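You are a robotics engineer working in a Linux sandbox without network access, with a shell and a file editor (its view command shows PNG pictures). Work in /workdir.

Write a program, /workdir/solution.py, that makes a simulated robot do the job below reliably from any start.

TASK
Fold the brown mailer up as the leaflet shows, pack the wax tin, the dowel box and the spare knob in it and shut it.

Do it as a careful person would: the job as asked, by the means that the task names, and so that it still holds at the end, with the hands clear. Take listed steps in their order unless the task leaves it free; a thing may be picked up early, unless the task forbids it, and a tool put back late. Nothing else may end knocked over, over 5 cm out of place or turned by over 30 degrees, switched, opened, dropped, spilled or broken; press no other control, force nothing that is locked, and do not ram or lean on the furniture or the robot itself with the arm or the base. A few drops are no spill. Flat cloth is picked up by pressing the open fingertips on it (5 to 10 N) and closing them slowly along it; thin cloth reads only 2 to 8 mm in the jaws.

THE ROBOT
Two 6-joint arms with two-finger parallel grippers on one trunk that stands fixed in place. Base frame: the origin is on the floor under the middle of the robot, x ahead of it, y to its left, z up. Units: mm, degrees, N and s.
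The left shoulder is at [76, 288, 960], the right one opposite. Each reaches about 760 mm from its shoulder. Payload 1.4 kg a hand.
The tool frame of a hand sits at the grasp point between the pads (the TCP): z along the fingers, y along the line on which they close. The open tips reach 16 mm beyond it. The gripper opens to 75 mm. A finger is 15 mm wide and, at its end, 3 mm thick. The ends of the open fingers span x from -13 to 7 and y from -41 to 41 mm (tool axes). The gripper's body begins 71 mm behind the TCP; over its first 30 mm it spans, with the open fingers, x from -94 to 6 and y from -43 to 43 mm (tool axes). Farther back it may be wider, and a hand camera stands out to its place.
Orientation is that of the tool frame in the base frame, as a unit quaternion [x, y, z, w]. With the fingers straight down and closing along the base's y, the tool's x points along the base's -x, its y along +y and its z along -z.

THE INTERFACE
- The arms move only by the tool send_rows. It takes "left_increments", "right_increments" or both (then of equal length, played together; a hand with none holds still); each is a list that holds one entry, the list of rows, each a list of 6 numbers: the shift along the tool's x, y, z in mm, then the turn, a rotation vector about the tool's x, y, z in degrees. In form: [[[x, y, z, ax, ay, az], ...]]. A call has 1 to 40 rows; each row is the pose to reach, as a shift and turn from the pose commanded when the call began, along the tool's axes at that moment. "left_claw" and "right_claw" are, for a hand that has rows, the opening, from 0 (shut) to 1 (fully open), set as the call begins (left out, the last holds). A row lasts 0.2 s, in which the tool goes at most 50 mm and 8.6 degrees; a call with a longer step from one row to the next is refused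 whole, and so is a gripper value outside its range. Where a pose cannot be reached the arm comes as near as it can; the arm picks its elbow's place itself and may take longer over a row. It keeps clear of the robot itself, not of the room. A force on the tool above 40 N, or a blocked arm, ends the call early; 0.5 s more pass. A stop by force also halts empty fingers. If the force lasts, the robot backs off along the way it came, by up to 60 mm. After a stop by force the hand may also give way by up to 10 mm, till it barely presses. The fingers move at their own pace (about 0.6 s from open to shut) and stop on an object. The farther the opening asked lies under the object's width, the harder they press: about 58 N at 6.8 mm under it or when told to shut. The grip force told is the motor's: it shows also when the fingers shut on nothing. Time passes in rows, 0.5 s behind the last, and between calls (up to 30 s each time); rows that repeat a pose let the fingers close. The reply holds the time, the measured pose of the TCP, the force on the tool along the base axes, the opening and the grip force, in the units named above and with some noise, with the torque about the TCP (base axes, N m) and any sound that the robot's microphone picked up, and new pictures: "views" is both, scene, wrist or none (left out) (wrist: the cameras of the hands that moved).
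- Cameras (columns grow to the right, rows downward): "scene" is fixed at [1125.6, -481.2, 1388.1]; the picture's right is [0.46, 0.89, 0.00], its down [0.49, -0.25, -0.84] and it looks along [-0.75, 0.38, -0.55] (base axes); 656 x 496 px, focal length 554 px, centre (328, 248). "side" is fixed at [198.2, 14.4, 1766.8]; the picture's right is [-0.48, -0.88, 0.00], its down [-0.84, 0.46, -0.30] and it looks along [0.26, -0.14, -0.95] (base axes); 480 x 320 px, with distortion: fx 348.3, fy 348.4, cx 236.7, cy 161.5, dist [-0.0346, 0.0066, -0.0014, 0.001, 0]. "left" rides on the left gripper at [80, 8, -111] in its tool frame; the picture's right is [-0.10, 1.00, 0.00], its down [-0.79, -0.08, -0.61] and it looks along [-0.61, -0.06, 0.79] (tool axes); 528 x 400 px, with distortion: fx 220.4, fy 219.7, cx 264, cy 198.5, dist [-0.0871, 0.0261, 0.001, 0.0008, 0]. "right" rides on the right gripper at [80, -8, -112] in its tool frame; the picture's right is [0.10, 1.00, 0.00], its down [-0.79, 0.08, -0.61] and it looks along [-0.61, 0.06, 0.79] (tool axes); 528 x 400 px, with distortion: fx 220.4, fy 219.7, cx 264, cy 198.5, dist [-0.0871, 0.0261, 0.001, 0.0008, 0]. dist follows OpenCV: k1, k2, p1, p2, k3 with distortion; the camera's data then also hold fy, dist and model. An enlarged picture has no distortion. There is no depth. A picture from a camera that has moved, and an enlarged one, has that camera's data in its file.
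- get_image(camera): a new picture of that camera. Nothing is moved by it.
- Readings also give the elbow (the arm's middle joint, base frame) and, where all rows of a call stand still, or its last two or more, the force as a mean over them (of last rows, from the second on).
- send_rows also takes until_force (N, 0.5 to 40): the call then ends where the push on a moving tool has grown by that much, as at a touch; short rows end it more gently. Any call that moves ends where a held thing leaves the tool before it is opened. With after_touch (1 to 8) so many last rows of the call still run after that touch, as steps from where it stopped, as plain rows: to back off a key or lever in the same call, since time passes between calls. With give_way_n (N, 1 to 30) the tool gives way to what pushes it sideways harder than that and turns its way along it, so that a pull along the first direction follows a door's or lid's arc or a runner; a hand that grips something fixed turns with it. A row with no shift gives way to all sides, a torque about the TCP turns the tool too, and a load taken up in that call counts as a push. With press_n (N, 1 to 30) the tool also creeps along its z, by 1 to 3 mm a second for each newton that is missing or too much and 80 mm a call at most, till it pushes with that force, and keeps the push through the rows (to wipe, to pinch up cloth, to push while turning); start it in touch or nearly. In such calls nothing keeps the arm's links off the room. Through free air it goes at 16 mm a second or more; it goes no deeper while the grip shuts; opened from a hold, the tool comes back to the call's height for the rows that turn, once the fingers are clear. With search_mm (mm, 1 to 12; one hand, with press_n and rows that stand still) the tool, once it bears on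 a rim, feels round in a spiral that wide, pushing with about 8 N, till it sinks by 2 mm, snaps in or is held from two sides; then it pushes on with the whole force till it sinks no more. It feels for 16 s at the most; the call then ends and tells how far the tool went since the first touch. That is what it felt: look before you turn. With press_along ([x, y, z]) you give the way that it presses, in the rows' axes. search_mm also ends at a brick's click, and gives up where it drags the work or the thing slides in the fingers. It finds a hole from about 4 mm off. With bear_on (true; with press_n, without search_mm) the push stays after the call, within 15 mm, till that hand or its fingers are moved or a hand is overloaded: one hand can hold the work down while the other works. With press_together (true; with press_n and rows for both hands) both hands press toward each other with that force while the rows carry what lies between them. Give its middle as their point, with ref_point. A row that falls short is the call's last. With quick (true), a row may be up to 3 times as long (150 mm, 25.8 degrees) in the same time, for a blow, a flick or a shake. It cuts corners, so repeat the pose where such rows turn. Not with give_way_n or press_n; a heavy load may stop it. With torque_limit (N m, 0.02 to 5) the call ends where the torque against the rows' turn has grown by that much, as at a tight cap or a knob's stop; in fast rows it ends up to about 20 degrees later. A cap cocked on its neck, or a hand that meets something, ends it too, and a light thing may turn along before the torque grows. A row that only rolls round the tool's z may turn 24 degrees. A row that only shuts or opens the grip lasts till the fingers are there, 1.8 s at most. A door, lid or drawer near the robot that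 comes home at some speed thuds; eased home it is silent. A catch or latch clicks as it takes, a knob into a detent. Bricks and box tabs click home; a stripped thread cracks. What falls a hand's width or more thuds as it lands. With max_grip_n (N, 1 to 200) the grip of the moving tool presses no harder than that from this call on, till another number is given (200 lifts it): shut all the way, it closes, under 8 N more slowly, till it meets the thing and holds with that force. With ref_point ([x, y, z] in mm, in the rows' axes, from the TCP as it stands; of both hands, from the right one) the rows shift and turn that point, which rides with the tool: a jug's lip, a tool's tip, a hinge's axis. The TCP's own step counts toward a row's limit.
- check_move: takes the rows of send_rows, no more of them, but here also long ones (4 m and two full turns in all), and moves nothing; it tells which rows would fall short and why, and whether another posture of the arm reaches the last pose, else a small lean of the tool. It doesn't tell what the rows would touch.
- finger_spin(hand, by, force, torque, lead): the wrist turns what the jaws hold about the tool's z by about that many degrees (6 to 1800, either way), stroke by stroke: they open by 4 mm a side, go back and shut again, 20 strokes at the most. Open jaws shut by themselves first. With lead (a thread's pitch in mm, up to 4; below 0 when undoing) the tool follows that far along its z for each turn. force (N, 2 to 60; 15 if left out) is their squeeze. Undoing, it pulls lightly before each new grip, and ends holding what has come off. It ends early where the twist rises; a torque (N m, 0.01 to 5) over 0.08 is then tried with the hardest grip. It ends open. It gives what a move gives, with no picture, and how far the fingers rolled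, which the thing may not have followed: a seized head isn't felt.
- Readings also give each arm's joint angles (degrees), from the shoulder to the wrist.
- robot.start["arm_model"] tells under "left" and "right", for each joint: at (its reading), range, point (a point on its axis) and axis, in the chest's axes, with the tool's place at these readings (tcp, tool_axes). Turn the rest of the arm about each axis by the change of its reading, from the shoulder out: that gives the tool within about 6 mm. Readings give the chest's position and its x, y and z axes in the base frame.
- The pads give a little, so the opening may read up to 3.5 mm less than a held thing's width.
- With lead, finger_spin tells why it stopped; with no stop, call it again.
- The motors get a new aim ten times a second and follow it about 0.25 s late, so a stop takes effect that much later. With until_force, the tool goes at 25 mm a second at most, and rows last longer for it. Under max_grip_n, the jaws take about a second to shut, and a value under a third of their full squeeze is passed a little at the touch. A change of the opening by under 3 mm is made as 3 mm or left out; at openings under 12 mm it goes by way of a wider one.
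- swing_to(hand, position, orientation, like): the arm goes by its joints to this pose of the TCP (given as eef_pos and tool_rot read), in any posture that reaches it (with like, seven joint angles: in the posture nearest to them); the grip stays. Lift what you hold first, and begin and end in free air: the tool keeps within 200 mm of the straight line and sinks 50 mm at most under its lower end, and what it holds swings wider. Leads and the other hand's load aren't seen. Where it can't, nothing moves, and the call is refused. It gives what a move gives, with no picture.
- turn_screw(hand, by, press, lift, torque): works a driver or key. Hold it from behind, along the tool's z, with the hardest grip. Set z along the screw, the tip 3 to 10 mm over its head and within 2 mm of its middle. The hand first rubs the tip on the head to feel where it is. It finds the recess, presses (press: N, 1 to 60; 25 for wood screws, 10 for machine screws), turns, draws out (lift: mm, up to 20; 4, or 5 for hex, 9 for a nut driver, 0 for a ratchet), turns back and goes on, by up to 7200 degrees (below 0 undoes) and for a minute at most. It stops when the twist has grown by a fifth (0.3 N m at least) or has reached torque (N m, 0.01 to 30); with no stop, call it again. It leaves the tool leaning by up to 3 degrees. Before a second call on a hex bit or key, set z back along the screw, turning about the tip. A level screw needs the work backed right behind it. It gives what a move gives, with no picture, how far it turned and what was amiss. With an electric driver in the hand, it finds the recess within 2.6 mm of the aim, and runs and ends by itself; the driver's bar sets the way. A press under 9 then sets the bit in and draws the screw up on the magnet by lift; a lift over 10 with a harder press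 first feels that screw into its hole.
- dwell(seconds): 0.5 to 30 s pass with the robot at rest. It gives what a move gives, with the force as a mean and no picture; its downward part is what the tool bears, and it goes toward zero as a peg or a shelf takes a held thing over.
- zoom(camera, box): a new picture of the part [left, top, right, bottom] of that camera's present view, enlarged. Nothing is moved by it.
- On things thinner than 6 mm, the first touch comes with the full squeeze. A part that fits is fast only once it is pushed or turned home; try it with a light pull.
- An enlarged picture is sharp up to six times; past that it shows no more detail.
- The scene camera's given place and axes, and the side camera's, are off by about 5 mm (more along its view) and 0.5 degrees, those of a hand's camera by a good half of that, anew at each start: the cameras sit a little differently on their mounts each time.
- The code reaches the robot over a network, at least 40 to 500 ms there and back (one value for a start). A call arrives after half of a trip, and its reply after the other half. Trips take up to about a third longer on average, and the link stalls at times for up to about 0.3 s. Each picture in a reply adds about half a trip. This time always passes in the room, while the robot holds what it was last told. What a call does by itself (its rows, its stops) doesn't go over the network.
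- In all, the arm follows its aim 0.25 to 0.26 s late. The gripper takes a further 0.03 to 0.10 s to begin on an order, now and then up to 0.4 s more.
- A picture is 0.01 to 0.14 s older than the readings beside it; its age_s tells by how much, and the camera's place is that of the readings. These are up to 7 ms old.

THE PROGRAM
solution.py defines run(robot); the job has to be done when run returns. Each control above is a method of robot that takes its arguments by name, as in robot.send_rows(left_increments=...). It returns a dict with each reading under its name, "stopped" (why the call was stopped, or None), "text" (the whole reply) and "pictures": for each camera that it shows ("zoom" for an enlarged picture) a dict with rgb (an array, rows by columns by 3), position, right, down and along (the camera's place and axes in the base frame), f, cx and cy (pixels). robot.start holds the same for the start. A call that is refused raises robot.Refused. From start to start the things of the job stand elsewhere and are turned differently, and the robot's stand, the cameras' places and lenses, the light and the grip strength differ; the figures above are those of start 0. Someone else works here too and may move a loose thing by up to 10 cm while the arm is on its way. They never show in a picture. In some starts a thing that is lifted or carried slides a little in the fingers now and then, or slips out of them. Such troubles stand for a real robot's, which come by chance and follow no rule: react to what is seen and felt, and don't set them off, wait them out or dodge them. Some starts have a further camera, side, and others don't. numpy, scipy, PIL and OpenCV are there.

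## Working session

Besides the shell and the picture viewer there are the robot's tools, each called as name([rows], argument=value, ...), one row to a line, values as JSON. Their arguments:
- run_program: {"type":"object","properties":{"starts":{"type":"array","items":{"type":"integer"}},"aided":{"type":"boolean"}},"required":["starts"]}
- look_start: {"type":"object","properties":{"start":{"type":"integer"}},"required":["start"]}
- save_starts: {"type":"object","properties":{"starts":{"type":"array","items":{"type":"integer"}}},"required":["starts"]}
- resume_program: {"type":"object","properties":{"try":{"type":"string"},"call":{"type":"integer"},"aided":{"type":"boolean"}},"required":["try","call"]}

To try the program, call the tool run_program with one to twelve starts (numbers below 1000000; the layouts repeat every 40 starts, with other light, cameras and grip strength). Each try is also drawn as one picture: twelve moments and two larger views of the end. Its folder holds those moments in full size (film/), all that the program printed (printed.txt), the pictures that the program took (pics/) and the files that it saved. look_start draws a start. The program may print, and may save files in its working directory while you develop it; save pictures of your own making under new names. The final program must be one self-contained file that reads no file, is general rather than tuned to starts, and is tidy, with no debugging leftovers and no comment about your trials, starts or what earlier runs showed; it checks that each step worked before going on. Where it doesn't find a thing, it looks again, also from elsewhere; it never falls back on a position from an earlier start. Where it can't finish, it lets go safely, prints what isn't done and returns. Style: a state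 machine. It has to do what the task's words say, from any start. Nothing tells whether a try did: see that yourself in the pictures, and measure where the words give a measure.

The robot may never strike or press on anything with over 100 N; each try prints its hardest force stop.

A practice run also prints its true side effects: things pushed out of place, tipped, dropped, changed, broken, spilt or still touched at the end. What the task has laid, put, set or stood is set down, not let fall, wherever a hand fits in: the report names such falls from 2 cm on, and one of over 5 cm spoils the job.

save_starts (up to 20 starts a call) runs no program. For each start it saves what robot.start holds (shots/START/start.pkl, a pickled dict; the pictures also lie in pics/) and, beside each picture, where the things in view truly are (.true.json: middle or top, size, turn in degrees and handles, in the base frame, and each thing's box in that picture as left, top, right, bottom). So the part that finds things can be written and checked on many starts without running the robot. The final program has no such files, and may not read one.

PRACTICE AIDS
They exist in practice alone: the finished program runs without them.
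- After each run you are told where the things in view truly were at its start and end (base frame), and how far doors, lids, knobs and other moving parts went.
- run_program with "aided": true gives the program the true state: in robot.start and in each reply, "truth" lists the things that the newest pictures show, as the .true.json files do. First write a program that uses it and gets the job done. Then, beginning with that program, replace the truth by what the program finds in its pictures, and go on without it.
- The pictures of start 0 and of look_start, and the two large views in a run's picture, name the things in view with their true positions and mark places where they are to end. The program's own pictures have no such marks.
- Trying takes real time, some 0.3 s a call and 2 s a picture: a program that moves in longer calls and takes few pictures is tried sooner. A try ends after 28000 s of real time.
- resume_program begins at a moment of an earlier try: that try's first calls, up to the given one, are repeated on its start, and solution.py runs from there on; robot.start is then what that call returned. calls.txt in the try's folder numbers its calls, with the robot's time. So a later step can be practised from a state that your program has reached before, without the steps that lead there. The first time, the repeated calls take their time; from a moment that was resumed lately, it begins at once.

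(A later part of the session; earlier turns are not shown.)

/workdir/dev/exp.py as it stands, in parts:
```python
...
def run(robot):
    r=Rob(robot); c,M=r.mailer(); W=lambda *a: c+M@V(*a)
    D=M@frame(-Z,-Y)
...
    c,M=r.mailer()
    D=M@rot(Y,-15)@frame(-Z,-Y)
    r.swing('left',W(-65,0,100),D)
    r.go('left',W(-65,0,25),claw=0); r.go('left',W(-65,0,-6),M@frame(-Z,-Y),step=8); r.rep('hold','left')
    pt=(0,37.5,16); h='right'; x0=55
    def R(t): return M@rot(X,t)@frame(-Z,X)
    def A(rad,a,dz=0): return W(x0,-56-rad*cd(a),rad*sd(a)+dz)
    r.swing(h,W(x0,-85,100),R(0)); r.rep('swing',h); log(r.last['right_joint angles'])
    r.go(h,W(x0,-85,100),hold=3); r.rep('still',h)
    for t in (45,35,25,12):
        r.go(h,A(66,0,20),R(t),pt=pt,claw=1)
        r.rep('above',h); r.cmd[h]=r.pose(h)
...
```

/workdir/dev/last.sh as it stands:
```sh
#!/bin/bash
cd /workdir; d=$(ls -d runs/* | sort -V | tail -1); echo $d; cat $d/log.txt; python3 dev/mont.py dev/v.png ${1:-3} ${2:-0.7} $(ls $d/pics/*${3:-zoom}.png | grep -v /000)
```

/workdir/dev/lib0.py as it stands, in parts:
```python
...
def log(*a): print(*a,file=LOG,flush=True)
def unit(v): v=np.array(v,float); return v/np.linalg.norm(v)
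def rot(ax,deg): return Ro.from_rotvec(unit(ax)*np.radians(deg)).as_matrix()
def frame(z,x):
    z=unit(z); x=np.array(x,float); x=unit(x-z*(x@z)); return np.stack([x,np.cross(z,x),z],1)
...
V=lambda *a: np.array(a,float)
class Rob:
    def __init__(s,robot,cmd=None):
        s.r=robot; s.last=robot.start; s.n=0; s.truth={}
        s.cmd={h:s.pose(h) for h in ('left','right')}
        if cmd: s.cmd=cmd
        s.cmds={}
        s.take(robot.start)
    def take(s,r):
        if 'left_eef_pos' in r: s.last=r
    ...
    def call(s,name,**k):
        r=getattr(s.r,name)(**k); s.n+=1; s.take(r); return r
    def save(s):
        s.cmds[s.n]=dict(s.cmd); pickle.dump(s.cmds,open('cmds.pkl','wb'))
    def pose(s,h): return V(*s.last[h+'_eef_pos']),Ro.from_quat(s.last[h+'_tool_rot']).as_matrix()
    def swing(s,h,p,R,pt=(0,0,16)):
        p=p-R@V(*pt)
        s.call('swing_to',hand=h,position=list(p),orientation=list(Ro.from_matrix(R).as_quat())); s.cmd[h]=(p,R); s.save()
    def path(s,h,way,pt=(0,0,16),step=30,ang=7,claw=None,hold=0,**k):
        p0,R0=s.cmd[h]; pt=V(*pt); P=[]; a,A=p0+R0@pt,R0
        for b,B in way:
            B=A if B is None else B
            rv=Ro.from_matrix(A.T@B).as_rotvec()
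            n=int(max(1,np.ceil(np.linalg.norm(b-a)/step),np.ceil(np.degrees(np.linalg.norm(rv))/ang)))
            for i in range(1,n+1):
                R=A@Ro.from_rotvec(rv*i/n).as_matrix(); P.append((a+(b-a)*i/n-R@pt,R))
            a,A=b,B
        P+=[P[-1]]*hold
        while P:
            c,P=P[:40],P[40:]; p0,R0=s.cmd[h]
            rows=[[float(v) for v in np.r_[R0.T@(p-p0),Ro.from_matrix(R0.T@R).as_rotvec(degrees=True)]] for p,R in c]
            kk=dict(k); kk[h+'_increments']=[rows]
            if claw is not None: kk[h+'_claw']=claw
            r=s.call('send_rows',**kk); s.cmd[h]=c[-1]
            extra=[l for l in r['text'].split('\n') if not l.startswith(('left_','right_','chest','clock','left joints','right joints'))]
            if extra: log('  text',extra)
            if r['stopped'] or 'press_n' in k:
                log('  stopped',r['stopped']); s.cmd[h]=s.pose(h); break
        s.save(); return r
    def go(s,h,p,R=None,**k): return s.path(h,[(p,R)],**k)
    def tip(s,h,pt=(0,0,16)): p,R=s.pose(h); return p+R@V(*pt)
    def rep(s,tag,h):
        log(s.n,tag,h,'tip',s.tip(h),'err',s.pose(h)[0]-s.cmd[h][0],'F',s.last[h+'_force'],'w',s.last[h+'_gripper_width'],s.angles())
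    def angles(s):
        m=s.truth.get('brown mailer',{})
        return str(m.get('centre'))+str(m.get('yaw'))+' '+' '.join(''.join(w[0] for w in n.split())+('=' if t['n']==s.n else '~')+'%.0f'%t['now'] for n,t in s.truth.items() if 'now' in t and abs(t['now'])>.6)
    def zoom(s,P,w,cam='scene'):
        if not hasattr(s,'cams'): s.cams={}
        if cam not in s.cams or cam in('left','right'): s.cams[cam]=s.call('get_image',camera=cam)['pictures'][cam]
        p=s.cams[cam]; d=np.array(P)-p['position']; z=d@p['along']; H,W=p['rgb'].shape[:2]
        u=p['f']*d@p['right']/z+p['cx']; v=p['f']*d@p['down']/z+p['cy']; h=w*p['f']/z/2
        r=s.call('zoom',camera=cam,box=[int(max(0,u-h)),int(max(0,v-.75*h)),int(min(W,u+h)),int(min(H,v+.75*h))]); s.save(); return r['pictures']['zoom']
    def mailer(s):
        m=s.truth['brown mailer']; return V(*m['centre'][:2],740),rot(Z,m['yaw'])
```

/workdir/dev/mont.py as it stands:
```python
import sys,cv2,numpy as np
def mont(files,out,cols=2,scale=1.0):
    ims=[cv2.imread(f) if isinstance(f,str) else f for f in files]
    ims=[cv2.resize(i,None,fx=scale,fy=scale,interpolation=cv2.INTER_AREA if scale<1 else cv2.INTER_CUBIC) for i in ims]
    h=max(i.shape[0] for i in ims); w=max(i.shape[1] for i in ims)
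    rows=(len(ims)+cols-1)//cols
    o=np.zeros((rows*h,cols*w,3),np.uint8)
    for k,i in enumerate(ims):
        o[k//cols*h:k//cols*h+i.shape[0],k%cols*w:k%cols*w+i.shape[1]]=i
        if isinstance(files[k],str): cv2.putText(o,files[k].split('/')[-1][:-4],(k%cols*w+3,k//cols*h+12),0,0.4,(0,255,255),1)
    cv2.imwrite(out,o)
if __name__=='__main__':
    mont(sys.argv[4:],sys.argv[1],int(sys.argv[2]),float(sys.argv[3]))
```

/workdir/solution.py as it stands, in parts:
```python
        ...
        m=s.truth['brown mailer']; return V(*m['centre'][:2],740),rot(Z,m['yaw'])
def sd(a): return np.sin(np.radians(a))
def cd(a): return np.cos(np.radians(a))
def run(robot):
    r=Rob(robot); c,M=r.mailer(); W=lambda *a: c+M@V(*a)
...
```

run_program(starts=[20], aided=true)

```text
start 20: the program ran to its end; ended at 66 s after 61 calls; force stops 0; side effects: care box is still touched; picture: runs/007_start20/film.png
truly, at the start (base frame, mm): brown mailer middle [374.0, 14.0, 741.0], turned -81.0 degrees; wax tin middle [527.0, 380.0, 750.0], turned 103.0 degrees; brown mailer inside top [378.0, 15.0, 742.0], turned -81.0 degrees; dowel box middle [539.0, -200.0, 750.0], turned -144.0 degrees; spare knob middle [620.0, -213.0, 751.0], turned -7.0 degrees; brown mailer right inner wall middle [401.0, -165.0, 741.0], turned to 0.0 degrees (shut 90.0, open 0.0); brown mailer left front ear middle [275.0, 118.0, 741.0], turned to -0.0 degrees (shut 90.0, open 0.0); brown mailer left outer wall middle [355.0, 135.0, 741.0], turned to 0.0 degrees (shut 90.0, open 0.0); brown mailer left wall top middle [351.0, 164.0, 741.0], turned to 0.0 degrees (shut 90.0, open 0.0); brown mailer right wall top middle [396.0, -137.0, 741.0], turned to 0.0 degrees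 (shut 90.0, open 0.0); brown mailer left inner wall middle [346.0, 193.0, 741.0], turned to 0.0 degrees (shut 90.0, open 0.0); brown mailer right outer wall middle [392.0, -108.0, 741.0], turned to 0.0 degrees (shut 90.0, open 0.0); brown mailer front wall middle [292.0, 1.0, 741.0], turned to 0.0 degrees (shut 90.0, open 0.0); brown mailer right front ear middle [311.0, -115.0, 741.0], turned to -0.0 degrees (shut 90.0, open 0.0); brown mailer left back ear middle [436.0, 143.0, 741.0], turned to 0.0 degrees (shut 90.0, open 0.0); brown mailer right back ear middle [472.0, -90.0, 741.0], turned to 0.0 degrees (shut 90.0, open 0.0)
truly, at the end (base frame, mm): brown mailer middle [373.0, 14.0, 741.0], turned -81.0 degrees; wax tin middle [527.0, 380.0, 750.0], turned 103.0 degrees; brown mailer inside top [377.0, 14.0, 742.0], turned -81.0 degrees; dowel box middle [539.0, -200.0, 750.0], turned -144.0 degrees; spare knob middle [620.0, -213.0, 751.0], turned -7.0 degrees; brown mailer left outer wall middle [355.0, 135.0, 741.0], turned to 0.0 degrees (shut 90.0, open 0.0); brown mailer left wall top middle [350.0, 164.0, 741.0], turned to -0.0 degrees (shut 90.0, open 0.0); brown mailer front wall middle [292.0, 1.0, 741.0], turned to 0.0 degrees (shut 90.0, open 0.0); brown mailer right front ear middle [311.0, -115.0, 741.0], turned to 0.0 degrees (shut 90.0, open 0.0); brown mailer left back ear middle [436.0, 143.0, 741.0], turned to 0.0 degrees (shut 90.0, open 0.0); brown mailer left front ear middle [275.0, 118.0, 741.0], turned to 0.0 degrees (shut 90.0, open 0.0); brown mailer back wall middle [456.0, 26.0, 741.0], turned to 0.0 degrees (shut 90.0, open 0.0); brown mailer left inner wall middle [346.0, 193.0, 741.0], turned to -0.0 degrees (shut 90.0,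 open 0.0); brown mailer right outer wall middle [392.0, -108.0, 741.0], turned to 0.0 degrees (shut 90.0, open 0.0); brown mailer right wall top middle [397.0, -137.0, 741.0], turned to -0.0 degrees (shut 90.0, open 0.0); brown mailer right inner wall middle [401.0, -165.0, 741.0], turned to -0.0 degrees (shut 90.0, open 0.0)
truly, parts that move: brown mailer right inner wall turns from 90 (shut) to 0 (open) degrees: 0 at the start, 0 to 0 on the way, -0 at the end; brown mailer left front ear turns from 90 (shut) to 0 (open) degrees: -0 at the start, -0 to -0 on the way, 0 at the end; brown mailer left outer wall turns from 90 (shut) to 0 (open) degrees: 0 at the start, 0 to 0 on the way, 0 at the end; brown mailer left wall top turns from 90 (shut) to 0 (open) degrees: 0 at the start, 0 to 0 on the way, -0 at the end; brown mailer right wall top turns from 90 (shut) to 0 (open) degrees: 0 at the start, 0 to 0 on the way, -0 at the end; brown mailer left inner wall turns from 90 (shut) to 0 (open) degrees: 0 at the start, 0 to 0 on the way, -0 at the end; brown mailer right outer wall turns from 90 (shut) to 0 (open) degrees: 0 at the start, 0 to 0 on the way, 0 at the end; brown mailer front wall turns from 90 (shut) to 0 (open) degrees: 0 at the start, 0 to 0 on the way, 0 at the end
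```

```bash
/workdir/dev/last.sh | sed 's/right tip.*err/err/; s/w 7.*-81.0//'
```

```text
runs/007_start20
3 hold left tip [363.1  78.5 741.2] err [-0.6  0.4  7.2] F [0.1, 1.4, 16.4] w 0.0 [374.0, 14.0, 741.0]-81.0 
4 swing err [0.  1.1 0.8] F [0.7, 0.6, 0.7]  
[51.3, 26.7, 0.0, 100.0, 53.1, 89.8, -47.4]
5 still err [-0.7  1.1  0.7] F [-0.8, 0.8, -0.7]  
6 above err [ 0.9 -0.2  0.7] F [0.3, -0.6, 0.5]  
7 ('touch', 45, 4, array([262.2, -59.5, 752. ])) err [ 0.1 -0.   8. ] F [-0.7, 1.0, 0.1]  
8 ('in', array([ 55.7, -94.7,  12.4])) err [-0.7 -0.7  8.4] F [-0.3, -0.6, 0.2]  
11 ('up', array([ 55.9, -85.4,  38.1])) err [-0.3 -1.   7.7] F [-1.1, -0.5, -0.4]  
[374.0, 14.0, 741.0]-81.0 
14 above err [ 0.1 -0.4  8.1] F [0.1, 0.8, -1.0]  
23 ('touch', 35, -12, array([261.3, -59.5, 728.3])) err [-0.8 -0.1  0.3] F [-0.5, 0.6, 0.1]  
24 ('in', array([  56.3, -110.7,  -18.1])) err [-13.8  -3.5  -7.8] F [-8.5, -0.1, 7.4]  
27 ('up', array([ 54.9, -87.8,  28.3])) err [-2.3 -0.5 -2.3] F [-0.4, 0.9, -0.9]  
[373.0, 14.0, 741.0]-81.0 
30 above err [-1.8 -0.8 -0.5] F [-0.5, -0.6, 0.6]  
39 ('touch', 25, -12, array([263.1, -58.5, 728.8])) err [1.  0.8 0.8] F [0.4, 0.1, 1.2]  
40 ('in', array([  54. , -110.4,  -15.6])) err [-14.1  -1.6  -5.9] F [-6.5, -0.8, 0.0]  
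43 ('up', array([ 54.5, -84.5,  29.4])) err [ 0.9  0.7 -1.3] F [0.5, 2.4, -0.9]  
[373.0, 14.0, 741.0]-81.0 
46 above err [1.4 0.4 1.1] F [-0.6, -0.6, -0.4]  
55 ('touch', 12, -12, array([262.1, -59.5, 727.6])) err [-0.  -0.1 -0.5] F [-1.1, 0.1, -0.2]  
56 ('in', array([  55.5, -110.8,  -11.4])) err [-15.2  -3.2  -1.5] F [-11.1, 0.8, 10.6]  
59 ('up', array([ 54.7, -86. ,  28.1])) err [-0.6  0.2 -2.5] F [0.3, 0.9, -0.4]  
[373.0, 14.0, 741.0]-81.0 
```

View /workdir/dev/v.png

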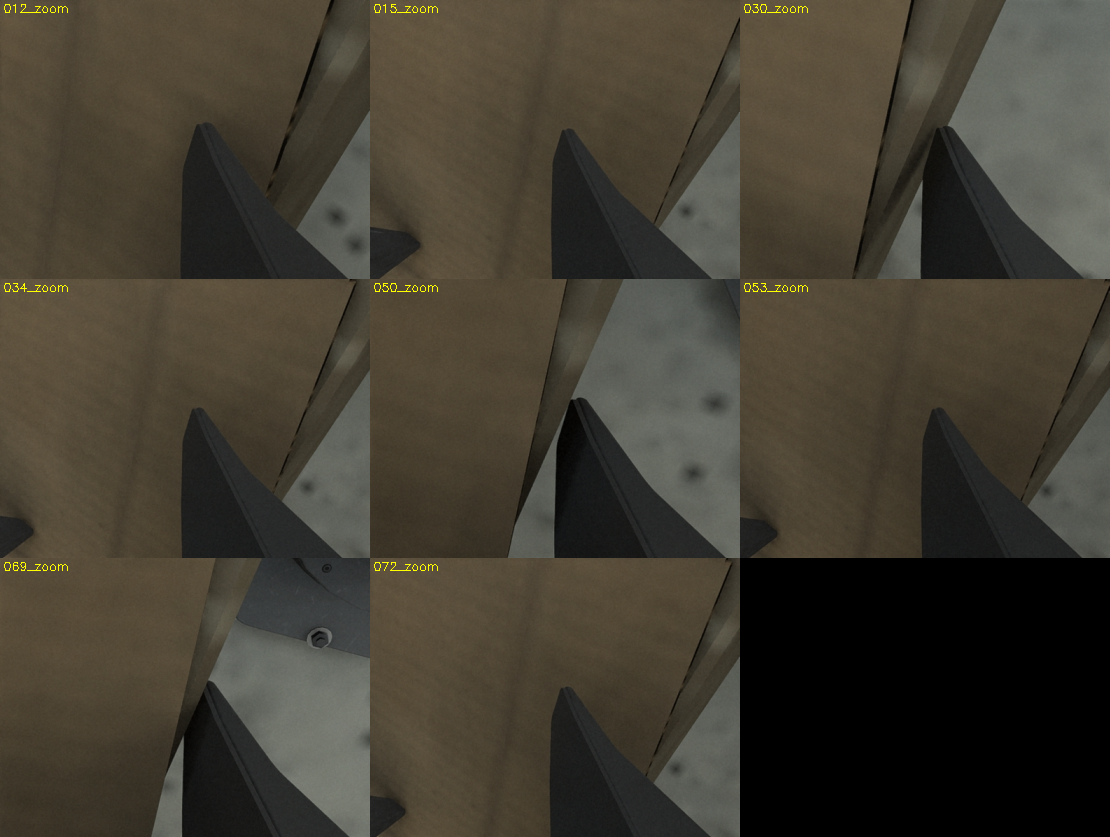

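```bash
cd /workdir; python3 - <<'E'
s=open('dev/lib0.py').read()
s=s.replace("('left','right','chest','clock')","('left_','right_','chest','clock','left joints','right joints')")
open('dev/lib0.py','w').write(s)
s=open('dev/exp.py').read()
s=s.replace("""    D=M@rot(Y,-15)@frame(-Z,-Y)
    r.swing('left',W(-65,0,100),D)
""","""    D=M@frame(-Z,-Y)
    r.swing('right',V(300,-300,900),frame(-Z,-X))
    r.swing('left',W(0,30,100),D); r.go('left',W(0,30,15)); r.go('left',W(0,30,-3),step=6); r.rep('press','left')
    r.go('left',V(425,0,737),frame(-Z,-X),step=10,ang=3); r.rep('drag','left'); r.go('left',V(425,0,800))
    c,M=r.mailer()
    D=M@rot(Y,-15)@frame(-Z,-Y)
    r.swing('left',W(-65,0,100),D)
""")
open('dev/exp.py','w').write(s)
E
cat dev/lib0.py dev/exp.py > solution.py
```

```text
(no output)
```

run_program(starts=[12], aided=true)

```text
start 12: the program crashed; ended at 14 s after 10 calls; force stops 0; side effects: care box is still touched; picture: runs/008_start12/film.png
truly, at the start (base frame, mm): brown mailer middle [348.0, 43.0, 741.0], turned -105.0 degrees; wax tin middle [556.0, 275.0, 750.0], turned -131.0 degrees; brown mailer inside top [352.0, 42.0, 742.0], turned -105.0 degrees; dowel box middle [403.0, -241.0, 750.0], turned -69.0 degrees; spare knob middle [514.0, -343.0, 751.0], turned 143.0 degrees; brown mailer left front ear middle [299.0, 178.0, 741.0], turned to -0.0 degrees (shut 90.0, open 0.0); brown mailer left outer wall middle [379.0, 162.0, 741.0], turned to 0.0 degrees (shut 90.0, open 0.0); brown mailer front wall middle [268.0, 64.0, 741.0], turned to 0.0 degrees (shut 90.0, open 0.0); brown mailer left wall top middle [387.0, 191.0, 741.0], turned to 0.0 degrees (shut 90.0, open 0.0); brown mailer left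 inner wall middle [394.0, 219.0, 741.0], turned to 0.0 degrees (shut 90.0, open 0.0); brown mailer left back ear middle [457.0, 137.0, 741.0], turned to 0.0 degrees (shut 90.0, open 0.0); brown mailer back wall middle [428.0, 22.0, 741.0], turned to -0.0 degrees (shut 90.0, open 0.0); brown mailer right inner wall middle [302.0, -132.0, 741.0], turned to 0.0 degrees (shut 90.0, open 0.0); brown mailer right wall top middle [309.0, -104.0, 741.0], turned to 0.0 degrees (shut 90.0, open 0.0); brown mailer right outer wall middle [317.0, -75.0, 741.0], turned to 0.0 degrees (shut 90.0, open 0.0); brown mailer right front ear middle [239.0, -50.0, 741.0], turned to -0.0 degrees (shut 90.0, open 0.0)
truly, at the end (base frame, mm): brown mailer middle [374.0, 18.0, 741.0], turned -101.0 degrees; wax tin middle [556.0, 275.0, 750.0], turned -131.0 degrees; brown mailer inside top [378.0, 17.0, 742.0], turned -101.0 degrees; dowel box middle [403.0, -241.0, 750.0], turned -69.0 degrees; spare knob middle [514.0, -343.0, 751.0], turned 143.0 degrees; brown mailer left outer wall middle [397.0, 139.0, 741.0], turned to 0.0 degrees (shut 90.0, open 0.0); brown mailer left wall top middle [403.0, 167.0, 741.0], turned to -0.0 degrees (shut 90.0, open 0.0); brown mailer left back ear middle [476.0, 118.0, 741.0], turned to 0.0 degrees (shut 90.0, open 0.0); brown mailer left front ear middle [316.0, 149.0, 741.0], turned to 0.0 degrees (shut 90.0, open 0.0); brown mailer back wall middle [455.0, 2.0, 741.0], turned to 0.0 degrees (shut 90.0, open 0.0); brown mailer front wall middle [293.0, 34.0, 741.0], turned to 0.0 degrees (shut 90.0, open 0.0); brown mailer left inner wall middle [408.0, 196.0, 741.0], turned to -0.0 degrees (shut 90.0, open 0.0); brown mailer left lid wing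 middle [558.0, 92.0, 741.0], turned to 0.0 degrees (shut 90.0, open 0.0); brown mailer lid middle [536.0, -14.0, 741.0], turned to -0.0 degrees (shut 90.0, open 0.0); brown mailer right outer wall middle [350.0, -103.0, 741.0], turned to 0.0 degrees (shut 90.0, open 0.0); brown mailer right back ear middle [431.0, -113.0, 741.0], turned to 0.0 degrees (shut 90.0, open 0.0)
truly, parts that move: brown mailer left front ear turns from 90 (shut) to 0 (open) degrees: -0 at the start, -0 to -0 on the way, 0 at the end; brown mailer left outer wall turns from 90 (shut) to 0 (open) degrees: 0 at the start, 0 to 0 on the way, 0 at the end; brown mailer front wall turns from 90 (shut) to 0 (open) degrees: 0 at the start, 0 to 0 on the way, 0 at the end; brown mailer left wall top turns from 90 (shut) to 0 (open) degrees: 0 at the start, 0 to 0 on the way, -0 at the end; brown mailer left inner wall turns from 90 (shut) to 0 (open) degrees: 0 at the start, 0 to 0 on the way, -0 at the end; brown mailer left back ear turns from 90 (shut) to 0 (open) degrees: 0 at the start, 0 to 0 on the way, 0 at the end; brown mailer back wall turns from 90 (shut) to 0 (open) degrees: -0 at the start, -0 to -0 on the way, 0 at the end; brown mailer right inner wall turns from 90 (shut) to 0 (open) degrees: 0 at the start, 0 to 0 on the way, -0 at the end
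Traceback (most recent call last):
  File "solution.py", line 81, in run
    r.swing(h,W(x0,-85,100),R(0)); r.rep('swing',h); log(r.last['right_joint angles'])
    ~~~~~~~^^^^^^^^^^^^^^^^^^^^^^
  File "solution.py", line 29, in swing
    s.call('swing_to',hand=h,position=list(p),orientation=list(Ro.from_matrix(R).as_quat())); s.cmd[h]=(p,R); s.save()
    ~~~~~~^^^^^^^^^^^^^^^^^^^^^^^^^^^^^^^^^^^^^^^^^^^^^^^^^^^^^^^^^^^^^^^^^^^^^^^^^^^^^^^^^^
  File "solution.py", line 23, in call
    r=getattr(s.r,name)(**k); s.n+=1; s.take(r); return r
Refused: it found no way there; nothing moved
```

```bash
/workdir/dev/last.sh | sed 's/right tip.*err/err/; s/w 7[0-9.]*//'
```

```text
runs/008_start12
4 press left tip [375.9  35.5 743.4] err [-1.   0.5  6.4] F [-0.8, 1.6, 11.0]  [348.0, 43.0, 741.0]-105.0 
5 drag left tip [401.9  11.6 746. ] err [-21.6  10.9   8.9] F [-6.1, 3.0, 8.3]  [371.0, 20.0, 741.0]-101.0 
9 hold left tip [385.   82.2 740.8] err [-1.3  0.5  6.8] F [0.4, 0.5, 13.1] w 0.0 [374.0, 18.0, 741.0]-101.0 ls: cannot access 'runs/008_start12/pics/*zoom.png': No such file or directory
Traceback (most recent call last):
  File "/workdir/dev/mont.py", line 13, in <module>
    mont(sys.argv[4:],sys.argv[1],int(sys.argv[2]),float(sys.argv[3]))
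    ~~~~^^^^^^^^^^^^^^^^^^^^^^^^^^^^^^^^^^^^^^^^^^^^^^^^^^^^^^^^^^^^^^
  File "/workdir/dev/mont.py", line 5, in mont
    h=max(i.shape[0] for i in ims); w=max(i.shape[1] for i in ims)
ValueError: max() iterable argument is empty
```

```bash
cd /workdir; python3 - <<'E'
s=open('dev/exp.py').read()
a=s.index("    D=M@frame(-Z,-Y)"); b=s.index("    D=M@rot(Y,-15)")
s=s[:a]+s[b:]
open('dev/exp.py','w').write(s)
E
cat dev/lib0.py dev/exp.py > solution.py
```

```text
(no output)
```

run_program(starts=[3], aided=true)

```text
start 3: the program ran to its end; ended at 52 s after 42 calls; force stops 3, the hardest at 45 N; side effects: none; picture: runs/009_start3/film.png
truly, at the start (base frame, mm): brown mailer middle [489.0, -19.0, 741.0], turned -82.0 degrees; wax tin middle [566.0, 342.0, 750.0], turned -134.0 degrees; brown mailer inside top [493.0, -18.0, 742.0], turned -82.0 degrees; dowel box middle [570.0, -324.0, 750.0], turned -114.0 degrees; spare knob middle [504.0, -441.0, 751.0], turned 94.0 degrees; brown mailer left front ear middle [392.0, 86.0, 741.0], turned to -0.0 degrees (shut 90.0, open 0.0); brown mailer left outer wall middle [472.0, 103.0, 741.0], turned to 0.0 degrees (shut 90.0, open 0.0); brown mailer left wall top middle [468.0, 132.0, 741.0], turned to 0.0 degrees (shut 90.0, open 0.0); brown mailer front wall middle [408.0, -31.0, 741.0], turned to 0.0 degrees (shut 90.0, open 0.0); brown mailer right front ear middle [426.0, -147.0, 741.0], turned to -0.0 degrees (shut 90.0, open 0.0); brown mailer left inner wall middle [463.0, 161.0, 741.0], turned to 0.0 degrees (shut 90.0, open 0.0); brown mailer right wall top middle [511.0, -169.0, 741.0], turned to 0.0 degrees (shut 90.0, open 0.0); brown mailer right inner wall middle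 [515.0, -198.0, 741.0], turned to 0.0 degrees (shut 90.0, open 0.0); brown mailer right outer wall middle [507.0, -140.0, 741.0], turned to 0.0 degrees (shut 90.0, open 0.0); brown mailer left back ear middle [553.0, 110.0, 741.0], turned to 0.0 degrees (shut 90.0, open 0.0); brown mailer back wall middle [572.0, -7.0, 741.0], turned to -0.0 degrees (shut 90.0, open 0.0)
truly, at the end (base frame, mm): brown mailer middle [496.0, -17.0, 741.0], turned -81.0 degrees; wax tin middle [566.0, 342.0, 750.0], turned -134.0 degrees; brown mailer inside top [500.0, -17.0, 742.0], turned -81.0 degrees; dowel box middle [570.0, -324.0, 750.0], turned -114.0 degrees; spare knob middle [504.0, -441.0, 751.0], turned 94.0 degrees; brown mailer left outer wall middle [477.0, 104.0, 741.0], turned to 0.0 degrees (shut 90.0, open 0.0); brown mailer right front ear middle [434.0, -147.0, 741.0], turned to 0.0 degrees (shut 90.0, open 0.0); brown mailer left wall top middle [472.0, 133.0, 741.0], turned to -0.0 degrees (shut 90.0, open 0.0); brown mailer front wall middle [415.0, -30.0, 741.0], turned to -0.0 degrees (shut 90.0, open 0.0); brown mailer left front ear middle [397.0, 86.0, 741.0], turned to 0.0 degrees (shut 90.0, open 0.0); brown mailer left back ear middle [558.0, 112.0, 741.0], turned to 0.0 degrees (shut 90.0, open 0.0); brown mailer left inner wall middle [467.0, 162.0, 741.0], turned to -0.0 degrees (shut 90.0, open 0.0); brown mailer right outer wall middle [516.0, -139.0, 741.0], turned to 0.0 degrees (shut 90.0, open 0.0); brown mailer back wall middle [578.0, -4.0, 741.0], turned to -0.0 degrees (shut 90.0, open 0.0); brown mailer right wall top middle [520.0, -168.0, 741.0], turned to 0.0 degrees (shut 90.0, open 0.0); brown mailer right inner wall middle [525.0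, -196.0, 741.0], turned to 0.0 degrees (shut 90.0, open 0.0)
truly, parts that move: brown mailer left front ear turns from 90 (shut) to 0 (open) degrees: -0 at the start, -0 to -0 on the way, 0 at the end; brown mailer left outer wall turns from 90 (shut) to 0 (open) degrees: 0 at the start, 0 to 0 on the way, 0 at the end; brown mailer left wall top turns from 90 (shut) to 0 (open) degrees: 0 at the start, 0 to 0 on the way, -0 at the end; brown mailer front wall turns from 90 (shut) to 0 (open) degrees: 0 at the start, 0 to 0 on the way, -0 at the end; brown mailer right front ear turns from 90 (shut) to 0 (open) degrees: -0 at the start, -0 to -0 on the way, 0 at the end; brown mailer left inner wall turns from 90 (shut) to 0 (open) degrees: 0 at the start, 0 to 0 on the way, -0 at the end; brown mailer right wall top turns from 90 (shut) to 0 (open) degrees: 0 at the start, 0 to 0 on the way, 0 at the end; brown mailer right inner wall turns from 90 (shut) to 0 (open) degrees: 0 at the start, 0 to 0 on the way, 0 at the end
```

```bash
/workdir/dev/last.sh | sed 's/right tip.*err/err/; s/w 7[0-9.]*//'
```

```text
runs/009_start3
3 hold left tip [480.8  45.2 742.9] err [0.8 0.  8.9] F [-1.6, 1.9, 10.4] w 0.0 [489.0, -19.0, 741.0]-82.0 
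4 swing err [-0.4  0.3  0.3] F [-1.4, -1.6, 0.1]  [489.0, -19.0, 741.0]-82.0 
[36.7, 39.8, 0.0, 79.2, 61.1, 89.8, -61.2]
5 still err [-0.5  0.3  0.3] F [-1.2, -1.3, 0.8]  [489.0, -19.0, 741.0]-82.0 
6 above err [0.  0.9 0.6] F [0.5, 0.0, 0.6]  [489.0, -19.0, 741.0]-82.0 
7 ('touch', 45, 4, array([375.6, -92.6, 746.9])) err [-0.6 -1.7  3. ] F [-8.2, 1.2, 13.3]  [489.0, -19.0, 741.0]-82.0 
  text ['stops so far: 1, the hardest at 45 N', 'stopped in row 4 (right hand): the force on the tool passed its limit at 45 N (the readings are from after the stop); the commanded pose is now the measured one']
  stopped stopped in row 4 (right hand): the force on the tool passed its limit at 45 N (the readings are from after the stop); the commanded pose is now the measured one
8 ('in', array([  57.7, -122.2,    7.1])) err [0. 0. 0.] F [-6.7, 1.1, 9.1]  [489.0, -19.0, 741.0]-82.0 
  text ['stops so far: 2, the hardest at 45 N', 'stopped in row 3 (right hand): the force on the tool passed its limit at 42 N (the readings are from after the stop); the commanded pose is now the measured one']
  stopped stopped in row 3 (right hand): the force on the tool passed its limit at 42 N (the readings are from after the stop); the commanded pose is now the measured one
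11 ('up', array([  56.7, -118.1,    7.2])) err [0. 0. 0.] F [-3.8, 2.3, 5.7]  [489.0, -19.0, 741.0]-82.0 
[489.0, -19.0, 741.0]-82.0 
  text ['stops so far: 2, the hardest at 45 N']
14 above err [ 1.  -2.1 -1. ] F [0.0, 0.9, -1.0]  [489.0, -19.0, 741.0]-82.0 
  text ['stops so far: 2, the hardest at 45 N']
  text ['stops so far: 2, the hardest at 45 N']
16 ('touch', 35, 2, array([376.6, -91.7, 745.9])) err [ 0.6 -1.1  3.9] F [-3.0, -1.1, 8.9]  [489.0, -19.0, 741.0]-82.0 
  text ['stops so far: 3, the hardest at 45 N', 'stopped in ro (right hand): the force on the tool passed its limit at 41 N (the readings are from after the stop); the commanded pose is now the measured one']
  stopped stopped in ro (right hand): the force on the tool passed its limit at 41 N (the readings are from after the stop); the commanded pose is now the measured one
17 ('in', array([  57.6, -120.5,    5.1])) err [0. 0. 0.] F [-3.8, 2.6, 9.6]  [489.0, -19.0, 741.0]-82.0 
  text ['stops so far: 3, the hardest at 45 N']
20 ('up', array([ 56.4, -84.6,  28.1])) err [ 0.7 -1.3 -2.3] F [0.2, -1.3, 0.3]  [489.0, -19.0, 741.0]-82.0 
[489.0, -19.0, 741.0]-82.0 
  text ['stops so far: 3, the hardest at 45 N']
23 above err [ 1.6 -1.6 -0.8] F [1.1, 0.8, -0.4]  [489.0, -19.0, 741.0]-82.0 
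  text ['stops so far: 3, the hardest at 45 N']
  text ['stops so far: 3, the hardest at 45 N']
25 ('touch', 25, 2, array([376. , -91.3, 744.4])) err [ 0.1 -0.7  2.4] F [-1.6, -0.4, 5.5]  [489.0, -19.0, 741.0]-82.0 
  text ['stops so far: 3, the hardest at 45 N']
26 ('in', array([  59.5, -119.2,    2.1])) err [-21.6  -7.1  -2.7] F [-12.0, 2.2, 20.1]  [489.0, -19.0, 741.0]-82.0 
  text ['stops so far: 3, the hardest at 45 N']
29 ('up', array([ 55.8, -85.8,  29.2])) err [-0.4 -1.  -1.3] F [0.7, 0.6, -1.0]  [489.0, -19.0, 741.0]-82.0 
[489.0, -19.0, 741.0]-82.0 
  text ['stops so far: 3, the hardest at 45 N']
32 above err [-0.3 -0.2 -0.1] F [-0.8, -0.7, 1.4]  [489.0, -19.0, 741.0]-82.0 
  text ['stops so far: 3, the hardest at 45 N']
  text ['stops so far: 3, the hardest at 45 N']
  text ['stops so far: 3, the hardest at 45 N']
  text ['stops so far: 3, the hardest at 45 N']
36 ('touch', 12, -2, array([375.7, -90.9, 741.6])) err [-0.1 -0.4  3.5] F [-0.8, 0.2, 6.9]  [489.0, -19.0, 741.0]-82.0 
  text ['stops so far: 3, the hardest at 45 N']
37 ('in', array([  57. , -120.1,    0.5])) err [-23.3  -5.9  -1.1] F [-7.7, 0.4, 9.6]  [489.0, -19.0, 741.0]-82.0 
  text ['stops so far: 3, the hardest at 45 N']
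40 ('up', array([ 55.1, -85.5,  28.8])) err [ 0.2 -0.5 -1.9] F [-0.4, 1.2, 0.2]  [496.0, -17.0, 741.0]-81.0 
[496.0, -17.0, 741.0]-81.0 
```

```bash
cd /workdir
cat > dev/kin.py <<'E'
class Kin:
    def __init__(s,m,chest):
        i=[0,1,3,4,5,6]; s.i=i
        s.at=np.radians(np.array(m['at'])[i]); s.rng=np.radians(np.array(m['range'])[i])
        s.pt=np.array(m['point'])[i]+chest; s.ax=np.array([unit(a) for a in np.array(m['axis'])[i]])
        s.tcp=np.array(m['tcp'])+chest; s.R=Ro.from_matrix(np.array(m['tool_axes']).T).as_matrix()
        s.K=[np.cross(np.eye(3),a) for a in s.ax]
    def fk(s,q):
        R=np.eye(3); t=np.zeros(3); P=[];A=[]
        for k in range(6):
            P.append(R@s.pt[k]+t); A.append(R@s.ax[k]); d=q[k]-s.at[k]; K=s.K[k]
            R=R@(np.eye(3)+np.sin(d)*K+(1-np.cos(d))*K@K); t=P[-1]-R@s.pt[k]
        p=R@s.tcp+t; P=np.array(P); A=np.array(A)
        return p,R@s.R,np.vstack([np.cross(A,p-P).T,A.T]),P
    def ik(s,p,R,q=None):
        if q is None:
            w=p+R@V(-44,0,-166)-s.pt[0]; q=np.radians(V(np.degrees(np.arctan2(w[1],w[0]))*s.ax[0][2],30,90,55,90,0))
        q=q.copy()
        for _ in range(40):
            a,A,J,_=s.fk(q); e=np.r_[p-a,200*Ro.from_matrix(R@A.T).as_rotvec()]
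            if np.abs(e).max()<.02: break
            J[3:]*=200; d=np.linalg.solve(J.T@J+4*np.eye(6),J.T@e); q+=d*min(1,.5/np.abs(d).max())
        else: return q,-99.
        return q,np.degrees(min((q-s.rng[:,0]).min(),(s.rng[:,1]-q).min()))
E
python3 - <<'E'
s=open('dev/lib0.py').read()
s=s.replace("'left joints','right joints')","'left joints','right joints','stops so','stopped')")
s=s.replace("class Rob:",open('dev/kin.py').read()+"def sd(a): return np.sin(np.radians(a))\ndef cd(a): return np.cos(np.radians(a))\nclass Rob:")
s=s.replace("s.cmds[s.n]=dict(s.cmd);","s.cmds[s.n]=(dict(s.cmd),{k:v for k,v in s.last.items() if k not in('pictures','text','truth')},dict(s.truth));")
open('dev/lib0.py','w').write(s)
E
cat > dev/exp.py <<'E'
def run(robot):
    r=Rob(robot); c,M=r.mailer(); W=lambda *a: c+M@V(*a)
    D=M@frame(-Z,-Y)
    r.swing('right',V(300,-300,900),frame(-Z,-X))
    r.swing('left',W(0,30,100),D); r.go('left',W(0,30,15)); r.go('left',W(0,30,1),step=6); r.rep('press','left')
    r.go('left',V(350,0,741),frame(-Z,-X),step=10,ang=3); r.rep('drag','left'); r.go('left',V(350,0,800))
    c,M=r.mailer()
    r.go('left',W(-65,0,25),claw=0); r.go('left',W(-65,0,-6),M@frame(-Z,-Y),step=8); r.rep('hold','left')
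    pt=(0,37.5,16); h='right'; x0=55
    def R(t): return M@rot(X,t)@frame(-Z,X)
    def A(rad,a,dz=0): return W(x0,-56-rad*cd(a),rad*sd(a)+dz)
    def rep(t): r.rep((t,((r.tip(h,pt)-c)@M)[1:]),h)
    r.go(h,A(70,0,100),R(25),pt=pt); r.go(h,A(70,0,-15),pt=pt); rep('down')
    r.go(h,A(45,0,-15),pt=pt,step=5); rep('in')
    for a in (-10,0,10,20,30,40):
        r.go(h,A(35,a),R(30),pt=pt,step=5); rep(a)
    for amax in (60,90,120):
        r.path(h,[(A(35,a),R(30)) for a in range(40,amax+1,10)],pt=pt); rep(('fold',amax))
        for a in range(amax-15,-1,-15):
            r.go(h,A(35,max(a,12)),pt=pt); rep(('  back',a))
        r.call('dwell',seconds=10); log(r.angles())
        r.path(h,[(A(35,a),R(30)) for a in range(20,41,10)],pt=pt)
    r.zoom(W(0,0,20),400); r.zoom(W(0,0,20),400,'side')
E
cat dev/lib0.py dev/exp.py > solution.py
```

```text
(no output)
```

run_program(starts=[20], aided=true)

```text
start 20: the program ran to its end; ended at 88 s after 48 calls; force stops 0; side effects: care box is still touched; picture: runs/010_start20/film.png
truly, at the start (base frame, mm): brown mailer middle [374.0, 14.0, 741.0], turned -81.0 degrees; wax tin middle [527.0, 380.0, 750.0], turned 103.0 degrees; brown mailer inside top [378.0, 15.0, 742.0], turned -81.0 degrees; dowel box middle [539.0, -200.0, 750.0], turned -144.0 degrees; spare knob middle [620.0, -213.0, 751.0], turned -7.0 degrees; brown mailer right inner wall middle [401.0, -165.0, 741.0], turned to 0.0 degrees (shut 90.0, open 0.0); brown mailer left front ear middle [275.0, 118.0, 741.0], turned to -0.0 degrees (shut 90.0, open 0.0); brown mailer left outer wall middle [355.0, 135.0, 741.0], turned to 0.0 degrees (shut 90.0, open 0.0); brown mailer left wall top middle [351.0, 164.0, 741.0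], turned to 0.0 degrees (shut 90.0, open 0.0); brown mailer right wall top middle [396.0, -137.0, 741.0], turned to 0.0 degrees (shut 90.0, open 0.0); brown mailer left inner wall middle [346.0, 193.0, 741.0], turned to 0.0 degrees (shut 90.0, open 0.0); brown mailer right outer wall middle [392.0, -108.0, 741.0], turned to 0.0 degrees (shut 90.0, open 0.0); brown mailer front wall middle [292.0, 1.0, 741.0], turned to 0.0 degrees (shut 90.0, open 0.0); brown mailer right front ear middle [311.0, -115.0, 741.0], turned to -0.0 degrees (shut 90.0, open 0.0); brown mailer left back ear middle [436.0, 143.0, 741.0], turned to 0.0 degrees (shut 90.0, open 0.0); brown mailer right back ear middle [472.0, -90.0, 741.0], turned to 0.0 degrees (shut 90.0, open 0.0)
truly, at the end (base frame, mm): brown mailer middle [337.0, -3.0, 741.0], turned -85.0 degrees; wax tin middle [527.0, 380.0, 750.0], turned 103.0 degrees; brown mailer inside top [341.0, -3.0, 742.0], turned -85.0 degrees; dowel box middle [539.0, -200.0, 750.0], turned -144.0 degrees; spare knob middle [620.0, -213.0, 751.0], turned -7.0 degrees; brown mailer left outer wall middle [327.0, 120.0, 741.0], turned to 0.0 degrees (shut 90.0, open 0.0); brown mailer left wall top middle [324.0, 149.0, 741.0], turned to -0.0 degrees (shut 90.0, open 0.0); brown mailer left back ear middle [408.0, 122.0, 741.0], turned to 0.0 degrees (shut 90.0, open 0.0); brown mailer left front ear middle [246.0, 107.0, 741.0], turned to 0.0 degrees (shut 90.0, open 0.0); brown mailer back wall middle [420.0, 4.0, 741.0], turned to 0.0 degrees (shut 90.0, open 0.0); brown mailer front wall middle [255.0, -10.0, 741.0], turned to 0.0 degrees (shut 90.0, open 0.0); brown mailer left inner wall middle [321.0, 178.0, 741.0], turned to -0.0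 degrees (shut 90.0, open 0.0); brown mailer right front ear middle [267.0, -128.0, 741.0], turned to -0.0 degrees (shut 90.0, open 0.0); brown mailer left lid wing middle [494.0, 119.0, 741.0], turned to 0.0 degrees (shut 90.0, open 0.0); brown mailer right outer wall middle [348.0, -125.0, 741.0], turned to -0.0 degrees (shut 90.0, open 0.0); brown mailer lid middle [502.0, 12.0, 741.0], turned to -0.0 degrees (shut 90.0, open 0.0)
truly, parts that move: brown mailer right inner wall turns from 90 (shut) to 0 (open) degrees: 0 at the start, 0 to 0 on the way, 0 at the end; brown mailer left front ear turns from 90 (shut) to 0 (open) degrees: -0 at the start, -0 to -0 on the way, 0 at the end; brown mailer left outer wall turns from 90 (shut) to 0 (open) degrees: 0 at the start, 0 to 0 on the way, 0 at the end; brown mailer left wall top turns from 90 (shut) to 0 (open) degrees: 0 at the start, 0 to 0 on the way, -0 at the end; brown mailer right wall top turns from 90 (shut) to 0 (open) degrees: 0 at the start, 0 to 0 on the way, -0 at the end; brown mailer left inner wall turns from 90 (shut) to 0 (open) degrees: 0 at the start, 0 to 0 on the way, -0 at the end; brown mailer right outer wall turns from 90 (shut) to 0 (open) degrees: 0 at the start, 0 to 0 on the way, -0 at the end; brown mailer front wall turns from 90 (shut) to 0 (open) degrees: 0 at the start, 0 to 0 on the way, 0 at the end
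```

```bash
/workdir/dev/last.sh 2 1 | sed 's/right tip.*err/err/; s/w 7[0-9.]*//'
```

```text
runs/010_start20
4 press left tip [403.4  18.7 744.3] err [-0.2  0.1  3.3] F [-0.7, 0.2, 4.6]  [374.0, 14.0, 741.0]-81.0 
5 drag left tip [361.   -4.5 744.1] err [10.4 -4.2  3.1] F [2.9, 2.3, 8.6]  [339.0, -3.0, 741.0]-85.0 
8 hold left tip [331.2  61.4 741.8] err [-1.  -0.5  7.8] F [0.7, -0.4, 14.2] w 0.0 [338.0, -3.0, 741.0]-85.0 
  text ["right hand out of reach, approached as far as the arm can: row 2 (row 2: the arm would meet the robot's body; short by 29.0 mm and 0.0 degrees)"]
10 ('down', array([-128.5,   71.6])) err [-2.5 -0.4 86.7] F [-0.4, 0.4, 1.5]  [338.0, -3.0, 741.0]-85.0 
11 ('in', array([-102.6,   70.9])) err [-1.6 -1.6 86. ] F [0.0, -1.1, 0.7]  [338.0, -3.0, 741.0]-85.0 
12 (-10, array([-92.2,  79.5])) err [-1.5 -0.9 85.4] F [1.1, 1.8, 0.4]  [338.0, -3.0, 741.0]-85.0 
13 (0, array([-92.3,  85. ])) err [-1.1  0.3 84.9] F [0.5, -0.5, 0.3]  [338.0, -3.0, 741.0]-85.0 
14 (10, array([-91.2,  91.4])) err [-0.7 -0.4 85.2] F [0.5, 0.3, -0.9]  [338.0, -3.0, 741.0]-85.0 
15 (20, array([-90.2,  97.6])) err [-1.2  0.  85.5] F [-0.5, -1.2, -0.8]  [338.0, -3.0, 741.0]-85.0 
16 (30, array([-87.9, 102.4])) err [-1.4 -0.5 84.8] F [0.4, -0.4, -1.0]  [338.0, -3.0, 741.0]-85.0 
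17 (40, array([-83.1, 107.5])) err [-0.3 -0.  85. ] F [-0.4, -0.4, 0.1]  [338.0, -3.0, 741.0]-85.0 
18 (('fold', 60), array([-74., 116.])) err [-0.5  0.1 85.7] F [0.1, -0.4, 0.0]  [338.0, -3.0, 741.0]-85.0 
19 (('  back', 45), array([-81.2, 110.6])) err [-0.2 -0.7 85.7] F [0.7, -0.4, 0.4]  [338.0, -3.0, 741.0]-85.0 
20 (('  back', 30), array([-86.7, 103.4])) err [-0.2 -0.5 85.8] F [0.0, -1.0, 0.5]  [338.0, -3.0, 741.0]-85.0 
21 (('  back', 15), array([-90.6,  95.5])) err [-0.6  0.1 86.3] F [-0.1, 0.4, 0.8]  [338.0, -3.0, 741.0]-85.0 
22 (('  back', 0), array([-91.1,  93.3])) err [-0.6 -0.3 85.8] F [0.3, -1.7, -0.4]  [338.0, -3.0, 741.0]-85.0 
[338.0, -3.0, 741.0]-85.0 
25 (('fold', 90), array([-57.6, 120.5])) err [-1.5 -1.1 85.5] F [-0.5, -0.6, -0.3]  [338.0, -3.0, 741.0]-85.0 
26 (('  back', 75), array([-66.1, 119.7])) err [-1.   0.8 85.8] F [-0.1, 0.8, -0.3]  [338.0, -3.0, 741.0]-85.0 
27 (('  back', 60), array([-74.3, 116.1])) err [-0.6 -0.4 85.6] F [-0.2, 1.2, 0.4]  [338.0, -3.0, 741.0]-85.0 
28 (('  back', 45), array([-82.8, 110.1])) err [-1.7 -1.1 85.1] F [1.2, 1.3, 0.2]  [338.0, -3.0, 741.0]-85.0 
29 (('  back', 30), array([-87.4, 104.2])) err [-0.9 -0.6 86.6] F [0.8, 0.0, 0.0]  [338.0, -3.0, 741.0]-85.0 
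30 (('  back', 15), array([-90.3,  95.4])) err [-0.3  0.3 86.2] F [0.3, 0.2, 1.2]  [338.0, -3.0, 741.0]-85.0 
31 (('  back', 0), array([-91.5,  93.5])) err [-1.1  0.1 86. ] F [0.3, 0.9, -0.1]  [338.0, -3.0, 741.0]-85.0 
[338.0, -3.0, 741.0]-85.0 
  text ['right hand out of reach, approached as far as the arm can: row 8 (row 8: the arm would meet the other arm; short by 6.0 mm and 0.0 degrees)']
34 (('fold', 120), array([-50.7, 119.8])) err [-12.1  -1.2  89.5] F [0.5, -0.6, 0.8]  [338.0, -3.0, 741.0]-85.0 
35 (('  back', 105), array([-59.1, 123.2])) err [-12.1  -0.2  89.3] F [1.2, 0.9, -0.3]  [338.0, -3.0, 741.0]-85.0 
36 (('  back', 90), array([-68.1, 124.7])) err [-12.   -0.2  89.6] F [-0.4, 1.0, 0.4]  [338.0, -3.0, 741.0]-85.0 
37 (('  back', 75), array([-77.4, 123.5])) err [-12.3   0.1  89.6] F [0.7, 1.3, 0.5]  [338.0, -3.0, 741.0]-85.0 
38 (('  back', 60), array([-86.2, 120.4])) err [-12.5  -0.7  89.9] F [0.3, 0.4, 0.2]  [338.0, -3.0, 741.0]-85.0 
39 (('  back', 45), array([-93.8, 115. ])) err [-12.6  -2.3  90. ] F [0.6, 2.5, -0.7]  [338.0, -3.0, 741.0]-85.0 
40 (('  back', 30), array([-98.9, 108.1])) err [-12.3  -2.   90.5] F [-0.2, 0.0, 0.0]  [338.0, -3.0, 741.0]-85.0 
41 (('  back', 15), array([-102.7,   99.3])) err [-12.6  -1.8  90.1] F [-0.2, 0.7, 0.0]  [338.0, -3.0, 741.0]-85.0 
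42 (('  back', 0), array([-103.1,   98.4])) err [-12.5  -2.1  90.9] F [0.3, 0.4, 0.6]  [338.0, -3.0, 741.0]-85.0 
[337.0, -3.0, 741.0]-85.0 
```

```bash
cd /workdir; python3 - <<'E'
s=open('dev/lib0.py').read()
s=s.replace("            if r['stopped'] or 'press_n' in k:","            if 'out of reach' in r['text']: raise SystemError('short')\n            if r['stopped'] or 'press_n' in k:")
s=s.replace("""log(s.n,tag,h,'tip',s.tip(h),'err',s.pose(h)[0]-s.cmd[h][0],'F',s.last[h+'_force'],'w',s.last[h+'_gripper_width'],s.angles())""","""log(s.n,*(tag if isinstance(tag,tuple) else [tag]),'e',s.pose(h)[0]-s.cmd[h][0],'F',V(*s.last[h+'_force']),s.angles())""")
s=s.replace("""str(m.get('centre'))+str(m.get('yaw'))""","""'%d,%d,%d,%d'%(*m['centre'],m['yaw'])""")
open('dev/lib0.py','w').write(s)
s=open('dev/exp.py').read()
s=s.replace("V(350,0,741),frame(-Z,-X)","V(418,0,741),rot(Z,-3)@frame(-Z,-X)").replace("V(350,0,800)","V(418,0,800)").replace("W(-65,0","W(-80,0").replace("x0=55","x0=65")
s=s.replace("    for amax","    if r.truth['front wall']['now']<10: r.zoom(r.tip(h,pt),150,'right'); return\n    for amax")
open('dev/exp.py','w').write(s)
E
cat dev/lib0.py dev/exp.py > solution.py
```

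```text
(no output)
```

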